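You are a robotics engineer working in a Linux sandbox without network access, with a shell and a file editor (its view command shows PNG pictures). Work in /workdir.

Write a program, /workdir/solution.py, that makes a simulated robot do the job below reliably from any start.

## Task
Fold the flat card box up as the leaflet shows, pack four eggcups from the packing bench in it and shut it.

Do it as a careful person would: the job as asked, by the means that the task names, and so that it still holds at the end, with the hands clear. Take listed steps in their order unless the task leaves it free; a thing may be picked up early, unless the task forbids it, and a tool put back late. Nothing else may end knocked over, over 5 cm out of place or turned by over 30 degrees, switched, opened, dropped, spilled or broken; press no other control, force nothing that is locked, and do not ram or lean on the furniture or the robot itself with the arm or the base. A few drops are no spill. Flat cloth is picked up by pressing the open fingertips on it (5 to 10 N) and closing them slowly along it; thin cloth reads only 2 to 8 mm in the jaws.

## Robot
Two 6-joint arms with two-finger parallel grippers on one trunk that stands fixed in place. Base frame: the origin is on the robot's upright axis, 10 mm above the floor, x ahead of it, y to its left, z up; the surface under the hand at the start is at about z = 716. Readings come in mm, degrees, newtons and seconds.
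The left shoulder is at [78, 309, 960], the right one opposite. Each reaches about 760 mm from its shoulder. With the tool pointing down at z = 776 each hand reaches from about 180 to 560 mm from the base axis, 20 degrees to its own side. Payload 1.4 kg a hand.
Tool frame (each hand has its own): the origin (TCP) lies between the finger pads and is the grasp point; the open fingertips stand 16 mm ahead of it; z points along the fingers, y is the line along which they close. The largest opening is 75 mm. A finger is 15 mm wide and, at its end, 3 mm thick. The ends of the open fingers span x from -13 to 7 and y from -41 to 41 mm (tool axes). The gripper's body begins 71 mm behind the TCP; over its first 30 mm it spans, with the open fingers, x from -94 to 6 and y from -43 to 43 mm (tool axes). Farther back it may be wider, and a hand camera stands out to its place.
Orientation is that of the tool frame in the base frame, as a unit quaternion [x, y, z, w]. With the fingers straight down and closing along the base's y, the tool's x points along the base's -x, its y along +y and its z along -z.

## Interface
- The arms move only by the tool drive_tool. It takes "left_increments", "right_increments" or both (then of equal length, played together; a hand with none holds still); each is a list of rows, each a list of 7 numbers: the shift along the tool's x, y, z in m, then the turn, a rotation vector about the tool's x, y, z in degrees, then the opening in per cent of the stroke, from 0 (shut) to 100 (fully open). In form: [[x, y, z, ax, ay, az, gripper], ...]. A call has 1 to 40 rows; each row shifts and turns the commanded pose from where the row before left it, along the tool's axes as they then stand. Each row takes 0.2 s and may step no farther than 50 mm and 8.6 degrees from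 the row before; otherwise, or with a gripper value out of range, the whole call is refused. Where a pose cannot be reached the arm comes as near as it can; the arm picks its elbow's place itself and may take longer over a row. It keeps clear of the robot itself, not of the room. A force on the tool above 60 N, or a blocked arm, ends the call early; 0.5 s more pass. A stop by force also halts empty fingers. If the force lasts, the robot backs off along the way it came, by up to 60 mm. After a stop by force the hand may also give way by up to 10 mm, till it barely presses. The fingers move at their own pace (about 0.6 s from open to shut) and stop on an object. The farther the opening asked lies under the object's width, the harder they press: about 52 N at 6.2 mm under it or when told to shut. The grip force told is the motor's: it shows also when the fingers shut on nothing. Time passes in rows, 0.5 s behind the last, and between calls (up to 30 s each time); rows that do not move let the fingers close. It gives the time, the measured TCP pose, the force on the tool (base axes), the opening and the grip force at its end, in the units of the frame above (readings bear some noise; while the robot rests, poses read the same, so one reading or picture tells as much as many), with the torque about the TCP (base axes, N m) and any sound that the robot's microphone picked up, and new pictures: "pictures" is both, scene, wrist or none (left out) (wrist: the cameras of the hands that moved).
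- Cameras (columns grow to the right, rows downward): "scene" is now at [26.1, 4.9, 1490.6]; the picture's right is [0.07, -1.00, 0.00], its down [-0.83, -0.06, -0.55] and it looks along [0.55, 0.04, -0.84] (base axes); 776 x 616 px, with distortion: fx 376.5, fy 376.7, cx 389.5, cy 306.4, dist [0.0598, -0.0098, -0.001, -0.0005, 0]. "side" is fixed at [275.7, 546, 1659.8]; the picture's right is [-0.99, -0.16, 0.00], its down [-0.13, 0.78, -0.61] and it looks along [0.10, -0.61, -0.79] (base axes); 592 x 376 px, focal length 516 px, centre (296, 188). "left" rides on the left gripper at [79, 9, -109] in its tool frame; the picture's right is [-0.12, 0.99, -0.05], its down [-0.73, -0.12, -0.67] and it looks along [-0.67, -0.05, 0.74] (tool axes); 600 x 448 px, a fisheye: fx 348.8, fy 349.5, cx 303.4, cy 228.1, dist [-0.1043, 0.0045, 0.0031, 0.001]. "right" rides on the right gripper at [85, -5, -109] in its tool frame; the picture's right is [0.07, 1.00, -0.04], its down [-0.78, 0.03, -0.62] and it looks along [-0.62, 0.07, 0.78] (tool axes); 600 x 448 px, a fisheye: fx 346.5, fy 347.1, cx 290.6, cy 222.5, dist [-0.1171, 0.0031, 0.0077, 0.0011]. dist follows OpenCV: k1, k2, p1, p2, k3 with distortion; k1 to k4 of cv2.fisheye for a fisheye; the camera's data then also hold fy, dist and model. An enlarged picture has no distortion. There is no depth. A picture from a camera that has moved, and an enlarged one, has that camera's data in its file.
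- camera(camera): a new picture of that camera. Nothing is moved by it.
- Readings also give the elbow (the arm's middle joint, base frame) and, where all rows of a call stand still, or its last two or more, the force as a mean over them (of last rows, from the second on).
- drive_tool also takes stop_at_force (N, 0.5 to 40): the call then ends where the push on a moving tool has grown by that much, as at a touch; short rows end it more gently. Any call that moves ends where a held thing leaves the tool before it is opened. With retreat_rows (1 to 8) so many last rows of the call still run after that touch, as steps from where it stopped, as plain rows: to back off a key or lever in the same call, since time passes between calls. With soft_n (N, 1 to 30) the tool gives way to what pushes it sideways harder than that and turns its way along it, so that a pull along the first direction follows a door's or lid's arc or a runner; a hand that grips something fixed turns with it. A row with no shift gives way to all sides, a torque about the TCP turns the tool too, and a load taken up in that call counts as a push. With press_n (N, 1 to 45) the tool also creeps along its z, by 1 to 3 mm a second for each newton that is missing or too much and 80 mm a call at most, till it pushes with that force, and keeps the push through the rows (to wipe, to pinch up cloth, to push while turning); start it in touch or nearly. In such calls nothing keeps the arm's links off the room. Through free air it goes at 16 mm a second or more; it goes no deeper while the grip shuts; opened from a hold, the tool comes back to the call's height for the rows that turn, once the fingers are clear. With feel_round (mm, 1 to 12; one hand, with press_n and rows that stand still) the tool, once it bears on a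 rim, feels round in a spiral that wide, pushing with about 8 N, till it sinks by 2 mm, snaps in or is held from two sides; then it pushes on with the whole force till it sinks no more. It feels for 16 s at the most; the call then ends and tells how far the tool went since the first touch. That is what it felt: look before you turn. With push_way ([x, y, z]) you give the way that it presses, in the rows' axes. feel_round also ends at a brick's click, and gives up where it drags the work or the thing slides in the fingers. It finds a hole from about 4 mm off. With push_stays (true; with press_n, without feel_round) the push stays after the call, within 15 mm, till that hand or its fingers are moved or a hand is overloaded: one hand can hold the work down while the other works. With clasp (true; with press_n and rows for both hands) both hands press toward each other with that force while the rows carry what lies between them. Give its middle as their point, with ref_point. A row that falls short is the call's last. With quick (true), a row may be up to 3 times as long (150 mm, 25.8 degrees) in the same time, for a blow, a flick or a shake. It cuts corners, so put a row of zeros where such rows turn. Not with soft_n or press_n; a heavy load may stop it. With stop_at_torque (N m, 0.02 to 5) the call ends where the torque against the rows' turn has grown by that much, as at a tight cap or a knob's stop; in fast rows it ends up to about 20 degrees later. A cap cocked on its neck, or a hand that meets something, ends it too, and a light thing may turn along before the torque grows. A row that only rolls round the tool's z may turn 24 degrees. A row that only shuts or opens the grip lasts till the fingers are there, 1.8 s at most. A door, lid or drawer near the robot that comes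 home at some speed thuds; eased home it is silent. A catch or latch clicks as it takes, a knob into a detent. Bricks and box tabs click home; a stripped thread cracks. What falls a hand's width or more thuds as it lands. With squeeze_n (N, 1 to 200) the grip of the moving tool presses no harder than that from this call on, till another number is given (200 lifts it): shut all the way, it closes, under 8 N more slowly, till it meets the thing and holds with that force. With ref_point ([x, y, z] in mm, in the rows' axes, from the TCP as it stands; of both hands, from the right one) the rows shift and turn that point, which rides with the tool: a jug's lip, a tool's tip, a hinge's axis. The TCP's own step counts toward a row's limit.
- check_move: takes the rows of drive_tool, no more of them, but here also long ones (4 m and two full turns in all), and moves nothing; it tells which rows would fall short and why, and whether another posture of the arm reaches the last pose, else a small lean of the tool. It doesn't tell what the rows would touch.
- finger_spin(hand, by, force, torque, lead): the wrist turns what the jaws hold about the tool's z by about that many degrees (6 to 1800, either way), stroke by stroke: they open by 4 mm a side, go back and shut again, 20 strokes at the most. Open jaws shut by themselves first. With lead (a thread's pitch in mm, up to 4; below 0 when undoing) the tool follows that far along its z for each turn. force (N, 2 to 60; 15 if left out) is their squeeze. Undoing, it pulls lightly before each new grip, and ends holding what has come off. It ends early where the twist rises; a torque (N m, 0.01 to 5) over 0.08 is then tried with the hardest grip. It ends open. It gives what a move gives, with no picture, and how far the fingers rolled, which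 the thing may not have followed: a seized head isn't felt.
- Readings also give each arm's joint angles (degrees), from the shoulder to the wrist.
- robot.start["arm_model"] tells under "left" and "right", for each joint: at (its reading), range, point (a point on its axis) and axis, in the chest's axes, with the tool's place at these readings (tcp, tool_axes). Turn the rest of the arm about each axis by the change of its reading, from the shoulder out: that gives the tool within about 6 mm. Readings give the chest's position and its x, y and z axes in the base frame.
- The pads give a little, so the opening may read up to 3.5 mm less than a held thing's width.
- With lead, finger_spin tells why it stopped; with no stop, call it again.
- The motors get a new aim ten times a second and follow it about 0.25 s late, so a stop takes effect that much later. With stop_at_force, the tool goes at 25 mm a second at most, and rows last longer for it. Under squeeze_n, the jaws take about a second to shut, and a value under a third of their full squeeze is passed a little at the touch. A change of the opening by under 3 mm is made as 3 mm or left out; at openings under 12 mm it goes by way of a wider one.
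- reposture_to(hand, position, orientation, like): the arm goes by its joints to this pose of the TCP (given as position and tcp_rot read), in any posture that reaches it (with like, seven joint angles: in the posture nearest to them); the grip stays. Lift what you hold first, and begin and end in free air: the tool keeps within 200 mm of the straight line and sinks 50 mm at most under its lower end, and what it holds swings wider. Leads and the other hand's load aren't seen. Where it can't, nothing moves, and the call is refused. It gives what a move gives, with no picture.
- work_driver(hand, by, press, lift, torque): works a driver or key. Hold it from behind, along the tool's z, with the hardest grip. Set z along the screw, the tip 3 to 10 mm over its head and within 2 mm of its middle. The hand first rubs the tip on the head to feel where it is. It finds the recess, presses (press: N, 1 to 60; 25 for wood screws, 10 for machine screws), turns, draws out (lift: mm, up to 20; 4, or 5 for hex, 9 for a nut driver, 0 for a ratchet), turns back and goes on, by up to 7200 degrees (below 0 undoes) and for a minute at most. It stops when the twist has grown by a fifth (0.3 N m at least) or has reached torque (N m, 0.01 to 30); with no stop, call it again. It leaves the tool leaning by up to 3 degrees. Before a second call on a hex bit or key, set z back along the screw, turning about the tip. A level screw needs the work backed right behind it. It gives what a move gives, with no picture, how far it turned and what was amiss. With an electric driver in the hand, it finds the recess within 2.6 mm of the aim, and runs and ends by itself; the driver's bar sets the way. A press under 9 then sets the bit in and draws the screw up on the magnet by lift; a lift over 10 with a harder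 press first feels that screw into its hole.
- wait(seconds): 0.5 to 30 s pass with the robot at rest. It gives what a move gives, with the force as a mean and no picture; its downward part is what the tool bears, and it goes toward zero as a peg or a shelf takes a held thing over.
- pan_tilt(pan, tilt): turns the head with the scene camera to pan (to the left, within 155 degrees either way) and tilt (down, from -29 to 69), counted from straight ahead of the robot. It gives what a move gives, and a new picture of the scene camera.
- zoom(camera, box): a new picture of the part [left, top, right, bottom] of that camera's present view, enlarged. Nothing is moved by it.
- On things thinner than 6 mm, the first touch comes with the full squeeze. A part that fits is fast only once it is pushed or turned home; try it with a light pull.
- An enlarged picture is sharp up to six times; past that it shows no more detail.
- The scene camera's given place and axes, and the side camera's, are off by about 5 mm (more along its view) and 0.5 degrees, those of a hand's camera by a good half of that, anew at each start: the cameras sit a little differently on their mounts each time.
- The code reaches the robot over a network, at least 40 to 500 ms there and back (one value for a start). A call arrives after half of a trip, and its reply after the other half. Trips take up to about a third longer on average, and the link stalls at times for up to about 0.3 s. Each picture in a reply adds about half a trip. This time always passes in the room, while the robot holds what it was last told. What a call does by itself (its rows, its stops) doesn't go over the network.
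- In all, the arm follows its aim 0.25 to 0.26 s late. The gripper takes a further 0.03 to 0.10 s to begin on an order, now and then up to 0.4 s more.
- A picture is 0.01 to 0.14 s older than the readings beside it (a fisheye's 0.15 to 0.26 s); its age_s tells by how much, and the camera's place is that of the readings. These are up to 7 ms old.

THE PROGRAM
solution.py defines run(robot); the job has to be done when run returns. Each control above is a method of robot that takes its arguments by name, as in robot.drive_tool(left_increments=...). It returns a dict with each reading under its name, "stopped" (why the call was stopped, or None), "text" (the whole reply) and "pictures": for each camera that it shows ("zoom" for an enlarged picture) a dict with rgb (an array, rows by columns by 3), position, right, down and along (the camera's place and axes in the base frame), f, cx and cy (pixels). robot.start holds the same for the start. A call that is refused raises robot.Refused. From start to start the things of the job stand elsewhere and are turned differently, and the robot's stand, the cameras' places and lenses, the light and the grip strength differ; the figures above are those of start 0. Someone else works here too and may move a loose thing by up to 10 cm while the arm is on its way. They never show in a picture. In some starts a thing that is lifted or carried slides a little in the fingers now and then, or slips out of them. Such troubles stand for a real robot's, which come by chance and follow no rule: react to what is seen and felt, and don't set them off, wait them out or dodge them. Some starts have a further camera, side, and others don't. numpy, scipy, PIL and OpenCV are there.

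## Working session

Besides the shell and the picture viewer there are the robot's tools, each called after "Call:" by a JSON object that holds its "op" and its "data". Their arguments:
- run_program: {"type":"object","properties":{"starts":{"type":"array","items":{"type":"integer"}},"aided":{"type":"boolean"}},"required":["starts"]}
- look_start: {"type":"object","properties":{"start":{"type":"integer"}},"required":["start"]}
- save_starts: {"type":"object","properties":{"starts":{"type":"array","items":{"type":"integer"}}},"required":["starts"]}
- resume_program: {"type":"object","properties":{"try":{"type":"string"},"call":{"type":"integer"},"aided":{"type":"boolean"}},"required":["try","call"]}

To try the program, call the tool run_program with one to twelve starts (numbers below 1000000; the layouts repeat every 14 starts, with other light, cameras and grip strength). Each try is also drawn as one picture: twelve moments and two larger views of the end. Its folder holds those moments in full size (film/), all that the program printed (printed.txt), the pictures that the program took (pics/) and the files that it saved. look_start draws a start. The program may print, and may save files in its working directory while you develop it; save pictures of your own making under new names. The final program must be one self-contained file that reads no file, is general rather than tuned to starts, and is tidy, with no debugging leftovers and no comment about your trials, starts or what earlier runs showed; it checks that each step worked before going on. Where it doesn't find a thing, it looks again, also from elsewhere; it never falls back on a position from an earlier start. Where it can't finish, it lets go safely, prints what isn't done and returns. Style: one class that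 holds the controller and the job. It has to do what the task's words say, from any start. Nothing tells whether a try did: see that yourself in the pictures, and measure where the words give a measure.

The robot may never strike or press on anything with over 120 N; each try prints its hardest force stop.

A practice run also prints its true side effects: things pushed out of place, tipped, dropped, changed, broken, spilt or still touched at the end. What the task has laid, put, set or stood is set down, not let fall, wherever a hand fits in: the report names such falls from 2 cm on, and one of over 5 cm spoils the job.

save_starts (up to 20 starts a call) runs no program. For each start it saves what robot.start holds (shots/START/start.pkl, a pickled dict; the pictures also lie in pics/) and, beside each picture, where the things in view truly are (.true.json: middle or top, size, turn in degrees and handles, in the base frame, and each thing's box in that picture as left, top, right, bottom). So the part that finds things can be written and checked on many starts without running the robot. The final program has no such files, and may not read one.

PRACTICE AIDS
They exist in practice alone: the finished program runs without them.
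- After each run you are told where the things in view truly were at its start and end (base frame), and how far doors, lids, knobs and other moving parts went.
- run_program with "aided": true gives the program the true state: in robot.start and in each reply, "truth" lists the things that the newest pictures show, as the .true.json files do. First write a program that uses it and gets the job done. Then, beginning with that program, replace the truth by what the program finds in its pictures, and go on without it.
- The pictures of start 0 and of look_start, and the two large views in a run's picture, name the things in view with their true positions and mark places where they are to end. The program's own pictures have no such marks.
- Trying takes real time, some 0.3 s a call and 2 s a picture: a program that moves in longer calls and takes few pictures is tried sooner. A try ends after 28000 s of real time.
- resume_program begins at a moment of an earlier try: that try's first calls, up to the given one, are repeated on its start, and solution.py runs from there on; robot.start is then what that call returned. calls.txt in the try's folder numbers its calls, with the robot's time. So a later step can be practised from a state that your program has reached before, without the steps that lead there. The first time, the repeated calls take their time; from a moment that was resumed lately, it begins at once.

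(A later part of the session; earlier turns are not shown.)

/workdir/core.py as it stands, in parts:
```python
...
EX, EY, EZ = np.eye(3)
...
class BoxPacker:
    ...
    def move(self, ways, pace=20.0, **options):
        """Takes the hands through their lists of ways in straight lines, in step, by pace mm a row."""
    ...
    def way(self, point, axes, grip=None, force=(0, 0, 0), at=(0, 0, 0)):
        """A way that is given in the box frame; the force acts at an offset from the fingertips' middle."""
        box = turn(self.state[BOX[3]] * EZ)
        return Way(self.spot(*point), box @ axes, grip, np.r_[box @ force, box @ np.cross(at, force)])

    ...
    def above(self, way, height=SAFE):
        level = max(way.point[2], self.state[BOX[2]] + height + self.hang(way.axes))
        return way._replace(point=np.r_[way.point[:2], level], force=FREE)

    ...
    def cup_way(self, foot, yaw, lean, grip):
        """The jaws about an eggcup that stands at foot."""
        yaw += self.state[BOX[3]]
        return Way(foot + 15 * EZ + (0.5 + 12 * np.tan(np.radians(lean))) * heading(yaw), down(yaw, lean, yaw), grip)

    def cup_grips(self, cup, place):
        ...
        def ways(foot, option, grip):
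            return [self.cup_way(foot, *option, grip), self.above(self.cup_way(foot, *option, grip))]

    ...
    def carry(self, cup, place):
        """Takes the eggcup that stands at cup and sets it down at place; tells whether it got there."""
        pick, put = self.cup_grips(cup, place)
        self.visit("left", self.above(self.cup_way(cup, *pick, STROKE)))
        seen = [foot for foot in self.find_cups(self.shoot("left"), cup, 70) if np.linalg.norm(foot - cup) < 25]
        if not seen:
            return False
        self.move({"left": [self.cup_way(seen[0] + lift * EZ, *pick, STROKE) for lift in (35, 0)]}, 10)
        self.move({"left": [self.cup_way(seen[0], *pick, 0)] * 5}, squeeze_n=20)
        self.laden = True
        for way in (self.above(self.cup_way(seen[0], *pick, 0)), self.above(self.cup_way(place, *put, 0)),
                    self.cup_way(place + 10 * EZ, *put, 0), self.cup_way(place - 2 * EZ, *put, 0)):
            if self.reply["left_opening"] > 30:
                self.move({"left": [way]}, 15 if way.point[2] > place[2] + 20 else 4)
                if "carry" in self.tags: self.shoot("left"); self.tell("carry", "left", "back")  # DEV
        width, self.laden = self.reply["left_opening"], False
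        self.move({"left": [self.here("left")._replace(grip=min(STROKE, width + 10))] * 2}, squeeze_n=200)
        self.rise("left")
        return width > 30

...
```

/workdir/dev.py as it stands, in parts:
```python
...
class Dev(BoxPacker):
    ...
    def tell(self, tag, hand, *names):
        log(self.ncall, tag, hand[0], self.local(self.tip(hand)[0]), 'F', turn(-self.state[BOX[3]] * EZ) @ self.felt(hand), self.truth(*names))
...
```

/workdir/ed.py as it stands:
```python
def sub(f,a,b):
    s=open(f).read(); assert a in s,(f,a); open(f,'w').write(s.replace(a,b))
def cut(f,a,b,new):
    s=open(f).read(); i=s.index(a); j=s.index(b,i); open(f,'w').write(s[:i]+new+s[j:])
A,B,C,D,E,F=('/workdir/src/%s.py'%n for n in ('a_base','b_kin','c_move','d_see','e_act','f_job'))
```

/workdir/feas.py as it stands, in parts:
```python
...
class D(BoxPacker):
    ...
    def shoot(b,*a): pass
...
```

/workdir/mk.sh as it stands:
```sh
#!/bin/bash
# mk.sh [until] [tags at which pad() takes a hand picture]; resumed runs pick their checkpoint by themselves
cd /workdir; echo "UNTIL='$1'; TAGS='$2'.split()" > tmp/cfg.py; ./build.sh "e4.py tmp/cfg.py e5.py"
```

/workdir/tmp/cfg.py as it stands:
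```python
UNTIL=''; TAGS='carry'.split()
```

```bash
cd /workdir && cat dev.py e4.py | cut -c1-260
```

```text
import pickle, os, time, traceback
np.set_printoptions(precision=1, suppress=True, linewidth=200)
LOG = open('log.txt', 'a')
import builtins
def log(*a): builtins.print(*a, file=LOG, flush=True)
def print(*a): log('PRINT', *a, '@', [f.name for f in traceback.extract_tb(__import__('sys').exc_info()[2])][1:])
NAMES = {'left side': 'far side', 'right side': 'near side', 'front wall': 'front', 'wall top': 'rim', 'inner wall': 'inner', 'back wall': 'back', 'lid': 'lid', 'lid flap': 'flap',
         'left front ear': 'far front ear', 'right front ear': 'near front ear', 'left back ear': 'far back ear', 'right back ear': 'near back ear', 'left lid wing': 'far wing', 'right lid wing': 'near wing'}
def short(n): return ''.join(w[0] for w in n.split()).upper() if ' ' in n else n
class Dev(BoxPacker):
    ncall = 0; npic = 0
    def call(self, control, **k):
        self.ncall += 1
        r = BoxPacker.call(self, control, **k)
        self.note(r)
        for line in r['text'].split('\n'):
            if not line.startswith(('stops so far', 't:', 'left_', 'right_', 'chest', 'head', 'left joints', 'right joints')) and control not in ('camera', 'zoom'): log('   >>', self.ncall, line[:300])
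        return r
    def note(self, r):
        if not hasattr(self, 'T'): self.T = {}
        self.fresh = set()
        for t in r.get('truth', []):
            if t['name'].startswith('flat'):
                n = NAMES.get(t['name'][14:], t['name'][14:]); self.T[n] = t; self.fresh.add(n)
    def truth(self, *names):
        if '' not in self.T: return ''
        b = self.T['']
        return 'T[%d %d %d %d t%d] ' % (*b['centre'], b['yaw'] % 360 - 180, b['tilt']) + ' '.join('%s=%.1f%s' % (short(n), self.T[n]['now'], '' if n in self.fresh else '?') for n in (names or CREASES) if n in self.T and (names or abs(self.T[n]['now']) > 1))
    def choose(self, hand, options, ways, *a):
        o = BoxPacker.choose(self, hand, options, ways, *a); who = traceback.extract_stack()[-2].name
        if who != 'best':
            m = self.margin(hand, ways(o), self.obstacles(), *a[1:])
            if who in ('crease_hem', 'swing_back', 'raise_front'): log('   ch', who, o)
            elif m < 0: log('   choose', who, hand, o if not isinstance(o, np.ndarray) else '', 'room %.0f' % m, ' '.join('%s%.0f' % p for p in zip(('joint', 'elbow', 'bench', 'box', 'trunk', 'arm'), self.rooms) if p[1] < 6))
        return o
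    fits = ()
    def fit(self, p, *a):
        r = BoxPacker.fit(self, p, *a)
        self.fits = (*self.fits, '%s%d/%d' % (p['camera'][0], *r))
        return r
    def calibrate(self, hand, spots):
        self.fits = (); BoxPacker.calibrate(self, hand, spots); log(self.ncall, 'cal', *self.fits, self.state[BOX], self.truth('lid'))
    def measure(self, cameras, folds):
        self.fits = (); n = self.ncall; pickle.dump(([p['n'] for p in cameras], folds, self.dump()), open('m%03d.pkl' % n, 'wb'))
        self.fresh = set().union(*[p['fresh'] for p in cameras])
        r = BoxPacker.measure(self, cameras, folds)
        d = (self.state[BOX[[0, 1, 3]]] - truebox(self)) if self.fresh and '' in self.T else ''
        pickle.dump((self.T, self.fresh), open('t%03d.pkl' % n, 'wb'))
        log(n, 'LOOK', *self.fits[-len(cameras):], self.state[BOX[[0, 1, 3]]], 'err', d, *['%s=%.0f(%s)' % (short(k), self.state[FOLD[k]], '%.0f' % self.T[k]['now'] if k in self.fresh else '') for k in CREASES if k in folds or (k in self.fresh and abs(self.T[k
        return r
    def carry(self, cup, place):
        r = BoxPacker.carry(self, cup, place); log(self.ncall, 'carry', cup[:2], place[:2], r); return r
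    def drag(self, place):
        log(self.ncall, 'drag', np.array(place)); BoxPacker.drag(self, place)
    def gauge_mount(self, hand):
        BoxPacker.gauge_mount(self, hand); log('   mount', hand, self.state[MOUNT[hand]])
    def tell(self, tag, hand, *names):
        log(self.ncall, tag, hand[0], self.local(self.tip(hand)[0]), 'F', turn(-self.state[BOX[3]] * EZ) @ self.felt(hand), self.truth(*names))
    watch = (); tags = ()
    def pad(self, tag, hand, crease, out, side=1):
        if self.watch and tag.split()[0] in self.tags: self.shoot(hand, None if tag == 'L' else (160, 90, 440, 300))
        q = self.joints(hand); L = self.levers(hand, q); Wr = np.linalg.solve(L / STIFFNESS[:, None], self.strain(hand) - self.slack_slopes(hand, q) @ self.slack[hand][0])
        p, A = self.tip(hand); o = heading(out + self.state[BOX[3]])
        p = self.local(p + A[:, 1] * np.sign(A[:, 1] @ o) * side * self.reply[hand + '_opening'] / 2 - A[:, 0] * np.clip(60 * A[2, 0], -7, 6)) - np.r_[crease, 0]; F = self.felt(hand)
        log('    .', self.ncall, tag, 'u %.1f v %.0f z %.1f Fu %.1f Fv %.1f Fz %.1f' % (p @ heading(out), p @ heading(out + 90), p[2], F @ o, F @ np.cross(EZ, o), F[2]), 'g %.1f %.0f' % (self.reply[hand + '_opening'], self.reply[hand + '_grasp_force']), self.t
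    def shoot(self, camera, box=None, head=None):
        p = BoxPacker.shoot(self, camera, box, head); p.update(n=self.ncall, fresh=self.fresh)
        cv2.imwrite('p%03d_%s.jpg' % (self.ncall, camera), p['rgb'][..., ::-1], [1, 95])
        pickle.dump((dict(p, rgb=None, red=None), self.dump()), open('p%03d.pkl' % self.ncall, 'wb'))
        return p
    def dump(self): return {k: ({a: b for a, b in v.items() if a not in ('pictures', 'rgb', 'red')} if k in ('reply', 'scene') else v) for k, v in self.__dict__.items() if k not in ('robot', 'last')}
    def save(self, tag):
        pickle.dump(self.dump(), open('ck_%s.pkl' % tag, 'wb')); log('== checkpoint', tag, 'call', self.ncall, 't', self.reply['t'], self.truth())
    @staticmethod
    def load(robot, path):
        b = Dev.__new__(Dev); d = pickle.load(open(path, 'rb')); b.__dict__.update(d[-1] if isinstance(d, tuple) else d); b.robot = robot
        return b
    def play(self, tracks, **o):
        n = len(next(iter(tracks.values()))); g = 999; tg = 999
        for k in list(range(0, n, 3)) + [n - 1]:
            B = [self.balls(h, *(tracks[h][k][:2] if h in tracks else (self.goal[h], self.grip[h]))) for h in HANDS]
            g = min(g, self.gap(*B)); tg = min(tg, *map(self.trunk_gap, B))
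        if g < 15 or tg < 12: log('   !! gap %.0f trunk %.0f' % (g, tg))
        BoxPacker.play(self, tracks, **o)
def run(robot):
    try: main(robot)
    except Exception: log(traceback.format_exc(limit=-4))
def W(b,x,y,z,yaw,lean=0,toward=0,g=None,F=(0,0,0),at=(0,0,0)):
    th=b.state[BOX[3]]
    return Way(b.spot(x,y,z),down(yaw+th,lean,toward+th),g,np.r_[turn(th*EZ)@np.array(F,float),turn(th*EZ)@np.cross(at,F)])
def snap(b,cam='scene',at=(0,0,30),half=230):
    if not hasattr(b,'sc'): b.sc={k:v for k,v in b.shoot('scene').items() if k!='rgb'}
    u=b.pixels(b.sc,b.spot(*at)); h=half*b.sc['f']/np.linalg.norm(b.spot(*at)-b.sc['position'])
    return b.shoot('scene',[u[0]-h,u[1]-h*.79,u[0]+h,u[1]+h*.79])
def side(b,at=(0,0,30),half=130):
    P=b.robot.start['pictures']['side'] if 'side' in b.robot.start.get('pictures',{}) else pickle.load(open('/workdir/shots/4/start.pkl','rb'))['pictures']['side']
    v=np.array([P['right'],P['down'],P['along']])@(b.spot(*at)-P['position']); u=project(P,v); h=half*P['f']/v[2]; box=[int(x) for x in (u[0]-h,u[1]-h*.63,u[0]+h,u[1]+h*.63)]
    r=b.call('camera',camera='side')['pictures']['side'] if box is None else b.call('zoom',camera='side',box=box)['pictures']['zoom']
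    cv2.imwrite('p%03d_side.jpg'%b.ncall,r['rgb'][...,::-1])
def truebox(b):
    T=b.T; M={'near side':(-81.5,0),'far side':(81.5,0),'front':(0,86.5),'back':(0,-86.5)}
    ks=[k for k in M if k in b.fresh]
    A=np.array([M[k] for k in ks]+[(0,0)]);B=np.array([T[k]['pivot'][:2] for k in ks]+[T['']['centre'][:2]])
    a=A-A.mean(0);c=B-B.mean(0); th=np.degrees(np.arctan2(np.sum(a[:,0]*c[:,1]-a[:,1]*c[:,0]),np.sum(a*c))) if len(ks)>1 else T['']['yaw']%360-180
    return np.r_[B.mean(0)-turn(th*EZ)[:2,:2]@A.mean(0),th]
def sync(b): b.state[BOX[[0,1,3]]]=truebox(b)+(3,2,0)
def look(b):
    for n in CREASES:
        if n in b.T: b.state[FOLD[n]]=b.T[n]['now']
    b.forget(BOX[[0,1,3]],(6,6,2)); BoxPacker.fit(b,b.overview())
def folds(b):
    for n in CREASES:
        if n in b.T: b.state[FOLD[n]]=b.T[n]['now']
```

```bash
cd /workdir && cat src/a_base.py
```

```text
"""Fold a flat mailer box as its leaflet shows, pack four eggcups in it and shut it.

Lengths are in mm, angles in degrees, forces in N.  The box frame has its origin on the bench under the
middle of the box's floor, X across the box (away from the robot), Y toward the front wall and Z up.
"""
import re
from collections import namedtuple
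from contextlib import suppress
from itertools import product

import cv2
import numpy as np
from scipy.ndimage import map_coordinates
from scipy.spatial.distance import cdist
from scipy.spatial.transform import Rotation

EX, EY, EZ = np.eye(3)
HANDS = ("left", "right")
OTHER = {"left": "right", "right": "left"}

# The arms.
JOINTS = [0, 1, 3, 4, 5, 6]                              # the readings that belong to real joints
STIFFNESS = np.radians([80, 80, 80, 10, 10, 10]) * 1000  # N mm per degree
FLEX = np.array([0.03, 0.03, 0.06, 0.45, 0.55, 0.55]) / 1000  # degrees per N mm that the readings don't show
GIVE = (22.0, 183.0)                                     # the most that a joint and the tool are made to give way
LAG = np.array([0.2, 0.7, 0.45, 0.3, 0.33, 0.3])         # how far friction keeps a joint behind its aim
SLACK = (np.r_[LAG, np.zeros(12)],                       # friction, sag and the aim's offset, with their doubt
         np.diag(np.r_[LAG / 2, LAG / 2, 4, 4, 4, 0.5, 0.5, 0.5] ** 2))
TIP = np.array([0.0, 0.0, 16.0])                         # between the fingertips, in the tool frame
STROKE = 75.0
SAFE = 75.0                                              # the height at which a hand clears all things
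PRESS = 35.0
MOMENT, KEEP = 145.0, 0.55
CUP_HEIGHT, CUP_RADIUS = 34.0, 25.5

# A place on a hand's way: fingertips, tool axes, opening, and the force and torque to be exerted there.
FREE = np.zeros(6)
Way = namedtuple("Way", "point axes grip force", defaults=(None, FREE))

# The flat blank.  Each panel: parent, a point of its crease, the crease's direction and its outline.
THICK = 3.0
PANELS = {
    "floor": (None, (0, 0), (1, 0), [(-81.5, -86.5), (81.5, -86.5), (81.5, 86.5), (-81.5, 86.5)]),
    "front": ("floor", (0, 86.5), (1, 0), [(-82, 86.5), (82, 86.5), (82, 138), (-82, 138)]),
    "rim": ("front", (0, 138), (1, 0), [(-78.5, 138), (78.5, 138), (78.5, 144.5), (-78.5, 144.5)]),
    "inner": ("rim", (0, 144.5), (1, 0), [(-78.5, 144.5), (78.5, 144.5), (75.3, 191.4), (61, 191.4), (59.5, 194.2),
                                          (29, 194.2), (27.5, 191.4), (-27.5, 191.4), (-29, 194.2),
                                          (-59.5, 194.2), (-61, 191.4), (-75.3, 191.4)]),
    "back": ("floor", (0, -86.5), (-1, 0), [(81, -86.5), (-81, -86.5), (-81, -137), (81, -137)]),
    "lid": ("back", (0, -137), (-1, 0), [(76.7, -137), (-76.7, -137), (-76.7, -299), (76.7, -299)]),
    "flap": ("lid", (0, -299), (-1, 0), [(71, -299), (-71, -299), (-60, -339), (60, -339)]),
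}
for _name, _s in (("far", 1), ("near", -1)):
    for _part, _parent, _pivot, _axis, _outline in (
            ("side", "floor", (81.5, 0), (0, -_s), [(81.5, 83), (81.5, -83), (131.7, -83), (131.7, 83)]),
            ("front ear", _name + " side", (107, 83), (1, 0),
             [(84, 83), (129.7, 83), (129.7, 122), (119.7, 141.4), (84, 141.4)]),
            ("back ear", _name + " side", (107, -83), (-1, 0),
             [(129.7, -83), (84, -83), (84, -141), (119.5, -141), (129.7, -121.5)]),
            ("wing", "lid", (77, -216), (0, -_s), [(77, -143), (77, -290.5), (118.6, -273.7), (118.6, -189),
                                                   (103, -161), (94, -151), (86, -145.5)])):
        PANELS[f"{_name} {_part}"] = (_parent, (_s * _pivot[0], _pivot[1]), _axis,
                                      [(_s * x, y) for x, y in _outline][::_s])
RAISED = 11                                              # the angle from which on a finger gets behind a panel
CREASES = list(PANELS)[1:]
FLAPS = {"far side": (0, 50.2), "near side": (180, 50.2), "far wing": (0, 41.6), "near wing": (180, 41.6),
         "inner": (90, 53.4), "flap": (-90, 40.0)}       # which way the free panels point, and their widths
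SLOTS = [[(s * x, y) for x, y in [(26.5, 76.5), (26.5, 81.2), (62.2, 81.2), (62.2, 76.5)]][::s] for s in (1, -1)]

MAP_ORIGIN = np.array([120.0, -850.0])                   # the corner of the view of the bench from above

# Where each unknown stands in the estimate.
ARM = {"left": np.arange(0, 45), "right": np.arange(45, 90)}
MOUNT = {"left": np.arange(90, 96), "right": np.arange(96, 102), "scene": np.arange(102, 108)}
BOX = np.arange(108, 112)                                # x, y, the bench's height, the turn
FOLD = {name: 112 + i for i, name in enumerate(CREASES)}
JITTER = 112 + len(CREASES) + np.arange(6)               # what is amiss with one picture's pose alone
UNKNOWNS = JITTER[-1] + 1


def unit(v):
    v = np.asarray(v, float)
    return v / np.maximum(np.linalg.norm(v, axis=-1, keepdims=True), 1e-12)


def skew(v):
    return np.array([[0, -v[2], v[1]], [v[2], 0, -v[0]], [-v[1], v[0], 0]])


def turn(vector):
    """The rotation matrix of a rotation vector."""
    angle = float(np.sqrt(np.dot(vector, vector)))
    if angle < 1e-9:
        return np.eye(3)
    k, t = skew(np.asarray(vector) / angle), np.radians(angle)
    return np.eye(3) + np.sin(t) * k + (1 - np.cos(t)) * k @ k


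def turn_vector(matrix):
    return np.degrees(Rotation.from_matrix(matrix).as_rotvec())


def heading(angle):
    return np.array([np.cos(np.radians(angle)), np.sin(np.radians(angle)), 0.0])


def bearing(v):
    return float(np.degrees(np.arctan2(v[1], v[0])))


def down(yaw, lean=0.0, toward=0.0):
    """Tool axes: fingers down with the camera looking along yaw, then leant so that they point toward a bearing."""
    return turn(lean * heading(toward - 90)) @ turn(yaw * EZ) @ np.diag([-1.0, 1.0, -1.0])


def project(picture, local):
    """The pixels of points that are given in a camera's own axes."""
    x, y, z = np.moveaxis(np.asarray(local, float), -1, 0)
    k = picture.get("dist")
    if picture.get("model") == "fisheye":
        r = np.hypot(x, y) + 1e-9
        t = np.minimum(np.arctan2(r, z), 1.5)
        s = t * (1 + k[0] * t ** 2 + k[1] * t ** 4 + k[2] * t ** 6 + k[3] * t ** 8) / r
        x, y = x * s, y * s
    else:
        x, y = x / np.maximum(z, 1e-3), y / np.maximum(z, 1e-3)
        if k is not None:
            r = np.minimum(x * x + y * y, 3)
            s = 1 + k[0] * r + k[1] * r ** 2 + k[4] * r ** 3
            x, y = (x * s + 2 * k[2] * x * y + k[3] * (r + 2 * x * x),
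                    y * s + 2 * k[3] * x * y + k[2] * (r + 2 * y * y))
    return np.stack([picture["f"] * x + picture["cx"], picture.get("fy", picture["f"]) * y + picture["cy"]], -1)


def sample(image, pixels):
    """An image's values at pixels; NaN outside it."""
    at = [pixels[..., 1], pixels[..., 0]]
    if image.ndim == 2:
        return map_coordinates(image, at, order=1, cval=np.nan)
    return np.stack([map_coordinates(image[..., i], at, order=1, cval=np.nan) for i in range(image.shape[2])], -1)


def branch(name):
    """A panel and all that hang on it."""
    return [name] + [leaf for child in CREASES if PANELS[child][0] == name for leaf in branch(child)]


def chart():
    """A map of the flat blank with two pixels to the mm that holds each panel's number, or -1."""
    image = np.full((1400, 600), -1, np.int32)
    for i, outline in [*enumerate(panel[3] for panel in PANELS.values()), *((-1, slot) for slot in SLOTS)]:
        cv2.fillPoly(image, [np.int32(np.round(2 * np.add(outline, (150, 350))))], i)
    return image


def panel_at(points, image=chart()):
    column, row = np.clip(np.round(2 * (points[..., :2] + (150, 350))), 0, (599, 1399)).astype(int).T
    return image[row, column]


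def edge_samples(name):
    """Points along a flat panel's edges, the way out of it at each, and the crease that lies there, or -1."""
    points, outs = [], []
    for outline in [PANELS[name][3]] + (SLOTS if name == "floor" else []):
        corners = np.array([(*p, THICK / 2) for p in outline])
        for a, b in zip(corners, np.roll(corners, -1, 0)):
            length = np.linalg.norm(b - a)
            for t in np.linspace(3, length - 3, int(length / 6)) if length > 8 else []:
                points.append(a + t * unit(b - a))
                outs.append(np.cross(unit(b - a), EZ))
    points, outs = np.array(points), np.array(outs)
    beyond = panel_at(points + outs)
    return points, outs, np.where(beyond < 0, -1, np.maximum(beyond, list(PANELS).index(name)) - 1)


EDGES = {name: edge_samples(name) for name in PANELS if name != "rim"}


class BoxPacker:
    """The controller of two soft arms, an estimate of arms, cameras and box, and the job itself."""

    def __init__(self, robot):
        self.robot = robot
        self.reply = robot.start
        self.model = {}
        for hand in HANDS:
            m, chest = robot.start["arm_model"][hand], np.array(robot.start["chest position"])
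            self.model[hand] = dict(
                at=np.array(m["at"])[JOINTS], range=np.array(m["range"])[JOINTS],
                point=np.array(m["point"])[JOINTS] + chest, axis=unit(np.array(m["axis"])[JOINTS]),
                tcp=np.array(m["tcp"]) + chest, axes=Rotation.from_matrix(np.array(m["tool_axes"]).T).as_matrix())
            self.model[hand]["range"][2, 0] = 20                         # the elbow stays bent
        spread = np.full(UNKNOWNS, 0.01)
        for hand in HANDS:
            spread[ARM[hand]] = [2, 2, 2, 3, 3, 3] + [0.1, 0.15, 0.8] + [6.0] * 3 + [0.5] * 3 + ([1.0] * 3 + [0.3] * 3) * 5
            spread[MOUNT[hand]] = [3.0] * 3 + [0.3] * 3
        spread[MOUNT["scene"]] = [5, 5, 10, 0.5, 0.5, 0.5]
        spread[BOX] = [100, 100, 15, 30]
        self.state, self.doubt = np.zeros(UNKNOWNS), np.diag(spread ** 2)
        self.state[BOX] = (450, -150, 724, 0)
        self.goal, self.aim, self.force = {}, {}, {}                     # the joints' goal, the pose told, the load
        self.lead = {hand: np.zeros(6) for hand in HANDS}                # which way each joint last turned
        self.slack = {hand: SLACK for hand in HANDS}
        self.cups, self.laden, self.clicks = [], False, 0
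        self.grip = {hand: min(STROKE, self.reply[hand + "_opening"]) for hand in HANDS}
        for hand in HANDS:
            self.settle(hand)
```

```bash
cd /workdir && cat src/b_kin.py src/c_move.py
```

```text
    # ------------------------------------------------------------------ kinematics

    def chain(self, hand, q, flaws=None):
        """TCP and tool axes, then each joint's point and axis and each link's turn, at joint angles q."""
        m = self.model[hand]
        axes, shift, points, pivots, links = np.eye(3), np.zeros(3), [], [], []
        for i, (point, axis) in enumerate(zip(m["point"], m["axis"])):
            points.append(axes @ point + shift)
            pivots.append(axes @ axis)
            links.append(axes)
            step = turn(axis * (q[i] - m["at"][i]))
            if flaws is not None:
                shift = shift + axes @ flaws[i, :3]
                step = turn(flaws[i, 3:]) @ step
            shift, axes = shift + axes @ (point - step @ point), axes @ step
        return axes @ m["tcp"] + shift, axes @ m["axes"], np.array(points), np.array(pivots), links

    def weight_torques(self, hand, q):
        """Roughly what the arm's own weight loads its three pitch joints with, in N m."""
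        _, axes, points, pivots, _ = self.chain(hand, q)
        centres = np.array([points[1] + points[2], points[2] + points[3], points[3] + points[5],
                            2 * points[5] + 40 * axes[:, 2]]) / 2
        weights, outward = np.array([14.0, 10.0, 8.0, 7.0]), skew(pivots[1]) @ EZ
        return np.array([weights[j:] @ ((centres[j:] - points[j + 1]) @ outward) for j in range(3)]) / 1000

    def true_pose(self, hand, q):
        """Where the TCP truly is at readings q, by the estimate of the arm's errors."""
        errors = self.state[ARM[hand]]
        bent = q + errors[:6]
        bent[1:4] += errors[6:9] * self.weight_torques(hand, q)
        return self.chain(hand, bent, errors[9:].reshape(6, 6))[:2]

    def error_slopes(self, hand, q, point):
        """How a point that rides on the tool shifts and turns with each of the arm's errors (6 by 45)."""
        _, _, points, pivots, links = self.chain(hand, q)
        joints = np.vstack([np.radians(np.cross(pivots, point - points)).T, pivots.T])
        blocks = [joints, joints[:, 1:4] * self.weight_torques(hand, q)]
        for origin, link in zip(points, links):
            blocks.append(np.block([[link, -np.radians(skew(point - origin)) @ link], [np.zeros((3, 3)), link]]))
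        return np.hstack(blocks)

    def solve(self, hand, point, axes, q=None, pose=None):
        """The joint angles that put the fingertips at point, with these axes as near as may be, and the miss."""
        m = self.model[hand]
        low, high = (m["range"] + (0 if pose else (4, -4))).T
        if q is None:
            way = bearing(point - m["point"][0])
            roll = (way - bearing(np.cross(axes[:, 1], EZ) - axes[:, 0]) + 180) % 360 - 180
            q = np.array([way * m["axis"][0, 2], 45, 90, 40, 90, np.clip(roll, -110, 110) * m["axis"][0, 2]])
        for _ in range(25):
            tcp, now = (pose or self.true_pose)(hand, q)[:2]
            tip = tcp + now @ TIP
            miss = np.r_[point - tip, 30 * np.radians(turn_vector(axes @ now.T))]
            if np.linalg.norm(miss) < 0.02:
                break
            _, _, points, pivots, _ = self.chain(hand, q)
            slopes = np.vstack([np.cross(pivots, tip - points).T, 30 * pivots.T])
            for _ in range(3):
                step = np.degrees(np.linalg.solve(slopes.T @ slopes + np.eye(6), slopes.T @ miss))
                stuck = np.where(step < 0, q <= low, q >= high) & (step != 0)
                if not stuck.any():
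                    break
                slopes[:, stuck] = 0
            last, q = q, np.clip(q + step / max(1, np.abs(step).max() / 25), low, high)
            if np.abs(q - last).max() < 0.003:
                break
        return q, float(np.linalg.norm(miss))

    def read_pose(self, hand):
        return np.array(self.reply[hand + "_position"]), Rotation.from_quat(self.reply[hand + "_tcp_rot"]).as_matrix()

    def joints(self, hand):
        """The joints' readings, made finer by the reading of the tool's pose."""
        tcp, axes = self.read_pose(hand)
        rough = np.array(self.reply[hand + "_joint angles"])[JOINTS]
        return self.solve(hand, tcp + axes @ TIP, axes, rough, self.chain)[0]

    def posture(self, hand):
        """The joint angles without what the load has added to their readings."""
        return self.joints(hand) - FLEX * STIFFNESS * self.strain(hand)

    def tip(self, hand, q=None):
        """Where the fingertips truly are, and the tool's axes."""
        tcp, axes = self.true_pose(hand, self.posture(hand) if q is None else q)
        return tcp + axes @ TIP, axes

    def levers(self, hand, q):
        tcp, axes, points, pivots, _ = self.chain(hand, q)
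        return np.hstack([np.cross(pivots, tcp + axes @ TIP - points), pivots])

    def strain(self, hand):
        """How far each joint is behind what it was told."""
        q, (tcp, axes) = self.joints(hand), self.aim[hand]
        return self.solve(hand, tcp + axes @ TIP, axes, q, self.chain)[0] - q

    def felt(self, hand):
        """The force that the fingertips exert, from how far the soft joints have given way."""
        q, force = self.joints(hand), self.force[hand]
        give = self.levers(hand, q) / STIFFNESS[:, None]
        more = self.strain(hand) - self.slack_slopes(hand, q) @ self.slack[hand][0] - give @ force
        return force[:3] + np.linalg.lstsq(give[:, :3] / LAG[:, None], more / LAG, rcond=None)[0]

    @staticmethod
    def tool_balls(grip):
        """Balls (x, y, z, radius) that cover a hand in its tool frame: 24 for the gripper, then camera and wrist."""
        finger = [(0, 1, 10, 6), (-3, 2, -2, 8), (-3, 5, -18, 10), (-22, 5, -18, 10), (-6, 10, -36, 13),
                  (-34, 8, -36, 13), (-8, 12, -58, 16), (-44, 12, -58, 16), (-80, 12, -60, 16)]
        return np.array([(x, s * (y + grip / 2), z, r) for s in (1, -1) for x, y, z, r in finger]
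                        + [(x, y, -82, 24) for x in (-10, -44, -78) for y in (-27, 27)]
                        + [(87, 0, -120, 24), (50, 0, -122, 12), (25, 0, -122, 12), (0, 0, -122, 12),
                           (-44, 0, -110, 34), (-44, 0, -145, 34), (-44, 0, -178, 34)], float)

    def hang(self, axes):
        """How far the lowest part of a hand with these axes hangs below the middle of its fingertips."""
        balls = self.tool_balls(STROKE)
        return (balls[:, 3] - (balls[:, :3] - TIP) @ axes[2]).max()

    def balls(self, hand, q, grip, pose=None):
        """Balls that cover the hand and then the arm."""
        tcp, axes, points, pivots, _ = self.chain(hand, q)
        tcp, axes = pose or (tcp, axes)
        tool = self.tool_balls(grip)
        tool[:, :3] = tcp + tool[:, :3] @ axes.T
        neck = tcp + axes @ [-44, 0, -206]
        ahead = pivots[4] * np.sign(pivots[4] @ (points[4] - neck))
        above = np.cross(unit(points[3] - points[2]), pivots[2])
        arm = [(*neck + 30 * ahead, 36), (*neck + 65 * ahead, 40), (*(points[3] + points[4]) / 2, 36)]
        arm += [(*points[3] + t * (points[2] + 60 * above - points[3]), 43) for t in np.linspace(0, 1, 8)]
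        arm += [(*points[2] + t * (points[1] - points[2]), 48) for t in np.linspace(0, 1, 7)]
        return np.vstack([tool, arm])

    @staticmethod
    def gap(first, second):
        return (np.linalg.norm(first[:, None, :3] - second[:, :3], axis=2) - first[:, None, 3] - second[:, 3]).min()

    @staticmethod
    def trunk_gap(balls):
        """How far the hand keeps from the plate that carries the arms."""
        x, _, z, r = balls[:34].T
        return (np.hypot(np.maximum(x - 155, 0), np.maximum(z - 850, 0)) - r).min()

    # ------------------------------------------------------------------ motion

    def play(self, tracks, **options):
        """Drives the hands along steps of (joint angles, opening, force), leading friction and load by the aim."""
        for hand, other in OTHER.items():
            if other not in tracks and self.force[other][2] < -10:      # a hand that holds braces against the other
                tracks = {**tracks, other: [(self.goal[other], self.grip[other],
                                             np.r_[-0.85 * force[:2], self.force[other][2:]])
                                            for _, _, force in tracks[hand]]}
        rows = [(i, row) for i, step in enumerate(zip(*tracks.values())) for row in self.rows(dict(zip(tracks, step)))]
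        for first in range(0, len(rows), 40):
            self.call("drive_tool", **options,
                      **{hand + "_increments": [row[hand] for _, row in rows[first:first + 40]] for hand in tracks})
            trouble = self.reply["stopped"] or next((key for key in self.reply if "out of reach" in key), None)
            if trouble:
                for hand in sorted(tracks, key=lambda hand: -self.force[hand][2]):
                    self.settle(hand)
                if "held thing" not in trouble:
                    raise RuntimeError(f"a move was cut short: {trouble}")
                done = rows[min(first + int(re.search(r"\d+", trouble)[0]), len(rows)) - 1][0]
                return self.play({hand: track[done + 1:] or track[-1:] for hand, track in tracks.items()}, **options)

    def settle(self, hand):
        """Tells a hand to be where it is, so that it bears no load and its aim is known."""
        self.aim[hand], self.goal[hand], self.force[hand] = self.read_pose(hand), self.joints(hand), FREE
        with suppress(self.robot.Refused):
            self.call("reposture_to", hand=hand, position=self.reply[hand + "_position"],
                      orientation=self.reply[hand + "_tcp_rot"], like=self.reply[hand + "_joint angles"])

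    def rows(self, step):
        """The robot's rows that take the hands on to a step."""
        moves = {}
        for hand, (q, grip, force) in step.items():
            self.lead[hand] = np.clip(self.lead[hand] + 12 * (q - self.goal[hand]), -1, 1)
            self.goal[hand], self.grip[hand], self.force[hand] = q, grip, force
            told = q + self.slack_slopes(hand, q) @ self.slack[hand][0] + self.give(hand, q, force)
            told = np.clip(told, *(self.model[hand]["range"] + (3, -3)).T)
            (start, was), self.aim[hand] = self.aim[hand], self.chain(hand, told)[:2]
            moves[hand] = (was.T @ (self.aim[hand][0] - start), turn_vector(was.T @ self.aim[hand][1]))
        parts = 1 + int(np.max(np.linalg.norm(list(moves.values()), axis=2) / (49, 8.5)))
        return [{hand: np.r_[shift @ turn(spin * i / parts) / parts / 1000, spin / parts,
                             100 * self.grip[hand] / STROKE].tolist() for hand, (shift, spin) in moves.items()}
                for i in range(parts)]

    def give(self, hand, q, force):
        """How far the joints' aims must lie beyond them for the hand to exert a force."""
        levers = self.levers(hand, q)
        give = levers @ force / STIFFNESS
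        give /= max(1, np.abs(give).max() / GIVE[0], np.linalg.norm(np.radians(give) @ levers[:, :3]) / GIVE[1])
        return give * (1 + FLEX * STIFFNESS)

    def call(self, control, **arguments):
        reply = getattr(self.robot, control)(**arguments)
        self.clicks += "".join(re.findall(r"heard.*", reply["text"])).count("click")
        if "left_position" in reply:
            self.reply = reply
        return reply

    def move(self, ways, pace=20.0, **options):
        """Takes the hands through their lists of ways in straight lines, in step, by pace mm a row."""
        tracks = {hand: [] for hand in ways}
        last = {hand: Way(*self.tip(hand, self.goal[hand]), self.grip[hand], self.force[hand]) for hand in ways}
        for k in range(max(len(w) for w in ways.values())):
            ahead = {hand: w[min(k, len(w) - 1)] for hand, w in ways.items()}
            spins = {hand: turn_vector(last[hand].axes.T @ way.axes) for hand, way in ahead.items()}
            parts = 1 + int(max(max(np.linalg.norm(way.point - last[hand].point) / pace,
                                    np.linalg.norm(spins[hand]) / min(7.0, pace)) for hand, way in ahead.items()))
            for hand, way in ahead.items():
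                old, q = last[hand], tracks[hand][-1][0] if tracks[hand] else self.goal[hand]
                way = way._replace(grip=old.grip if way.grip is None else way.grip)
                for t in np.arange(1, parts + 1) / parts:
                    q, miss = self.solve(hand, old.point + t * (way.point - old.point),
                                         old.axes @ turn(t * spins[hand]), q)
                    if miss > 3:
                        raise RuntimeError(f"the {hand} hand cannot reach {way.point.round()}")
                    tracks[hand].append((q, way.grip, old.force + t * (way.force - old.force)))
                last[hand] = way
        self.play(tracks, **options)

    def swing(self, hand, way):
        """Takes a hand through free air by its joints, without letting it dip."""
        start, (end, miss) = self.goal[hand], self.solve(hand, way.point, way.axes)
        if miss > 3:
            raise RuntimeError(f"the {hand} hand cannot reach {way.point.round()}")
        path = np.linspace(start, end, 3 + int(np.abs((end - start) / [4, 4, 5, 6, 6, 7]).max()))
        poses = [self.tip(hand, q) for q in path]
        heights = np.array([point[2] - self.hang(axes) for point, axes in poses])
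        lifts = np.maximum(np.linspace(heights[0], heights[-1], len(path)) - heights, 0)
        self.play({hand: [(self.solve(hand, point + lift * EZ, axes, q)[0],
                           self.grip[hand] if way.grip is None else way.grip, FREE)
                          for q, (point, axes), lift in zip(path, poses, lifts)][1:]})
        self.gauge_slack(hand)

    def slack_slopes(self, hand, q):
        """How the joints' shortfall in free air grows with their friction, their sag and the aim's offset."""
        _, _, points, pivots, _ = self.chain(hand, q)
        twists = np.vstack([np.radians(np.cross(pivots, (400, 0, 760) - points)).T, pivots.T])
        return np.hstack([np.diag(self.lead[hand]), np.eye(6), np.linalg.inv(twists)])

    def gauge_slack(self, hand):
        """Learns from the shortfall that a move through free air has left."""
        q, (slack, doubt) = self.goal[hand], self.slack[hand]
        slopes, scatter = self.slack_slopes(hand, q), np.linalg.inv(self.levers(hand, q).T) * np.repeat((30, 0.15), 3)
        gain = doubt @ slopes.T @ np.linalg.inv(slopes @ doubt @ slopes.T + scatter @ scatter.T + 0.02 * np.eye(6))
        self.slack[hand] = (slack + gain @ (self.strain(hand) - slopes @ slack),
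                            doubt - gain @ slopes @ doubt + SLACK[1] / 400)
```

```bash
cd /workdir && cat > tmp/ed1.py <<'EOF'
from ed import *
sub(E,"return [self.cup_way(foot, *option, grip), self.above(self.cup_way(foot, *option, grip))]",
      "return [self.cup_way(foot, *option, grip), self.cup_way(foot + ALOFT * EZ, *option, grip)]")
sub(E,"""        for way in (self.above(self.cup_way(seen[0], *pick, 0)), self.above(self.cup_way(place, *put, 0)),
                    self.cup_way(place + 10 * EZ, *put, 0), self.cup_way(place - 2 * EZ, *put, 0)):
            if self.reply["left_opening"] > 30:
                self.move({"left": [way]}, 15 if way.point[2] > place[2] + 20 else 4)
                if "carry" in self.tags: self.shoot("left"); self.tell("carry", "left", "back")  # DEV
""","""        for foot, option, lift in ((seen[0], pick, ALOFT), (place, put, ALOFT), (place, put, 10), (place, put, -2)):
            if self.reply["left_opening"] > 30:
                self.move({"left": [self.cup_way(foot + lift * EZ, *option, 0)]}, 15 if lift > 0 else 4)
                self.tell("carry", "left", "back")  # DEV
""")
sub(A,"PRESS = 35.0\n","ALOFT = 90.0                                             # how high an eggcup is carried\nPRESS = 35.0\n")
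EOF
./py tmp/ed1.py && ./mk.sh && ./py feas.py 398,-5,0
```

```text
398.0 -5.0 0.0 prise:AIM24 prise:AIM24 prise:-1t prise:AIM12 prise:AIM12 view:AIM26 view:AIM25 hold:1x
```

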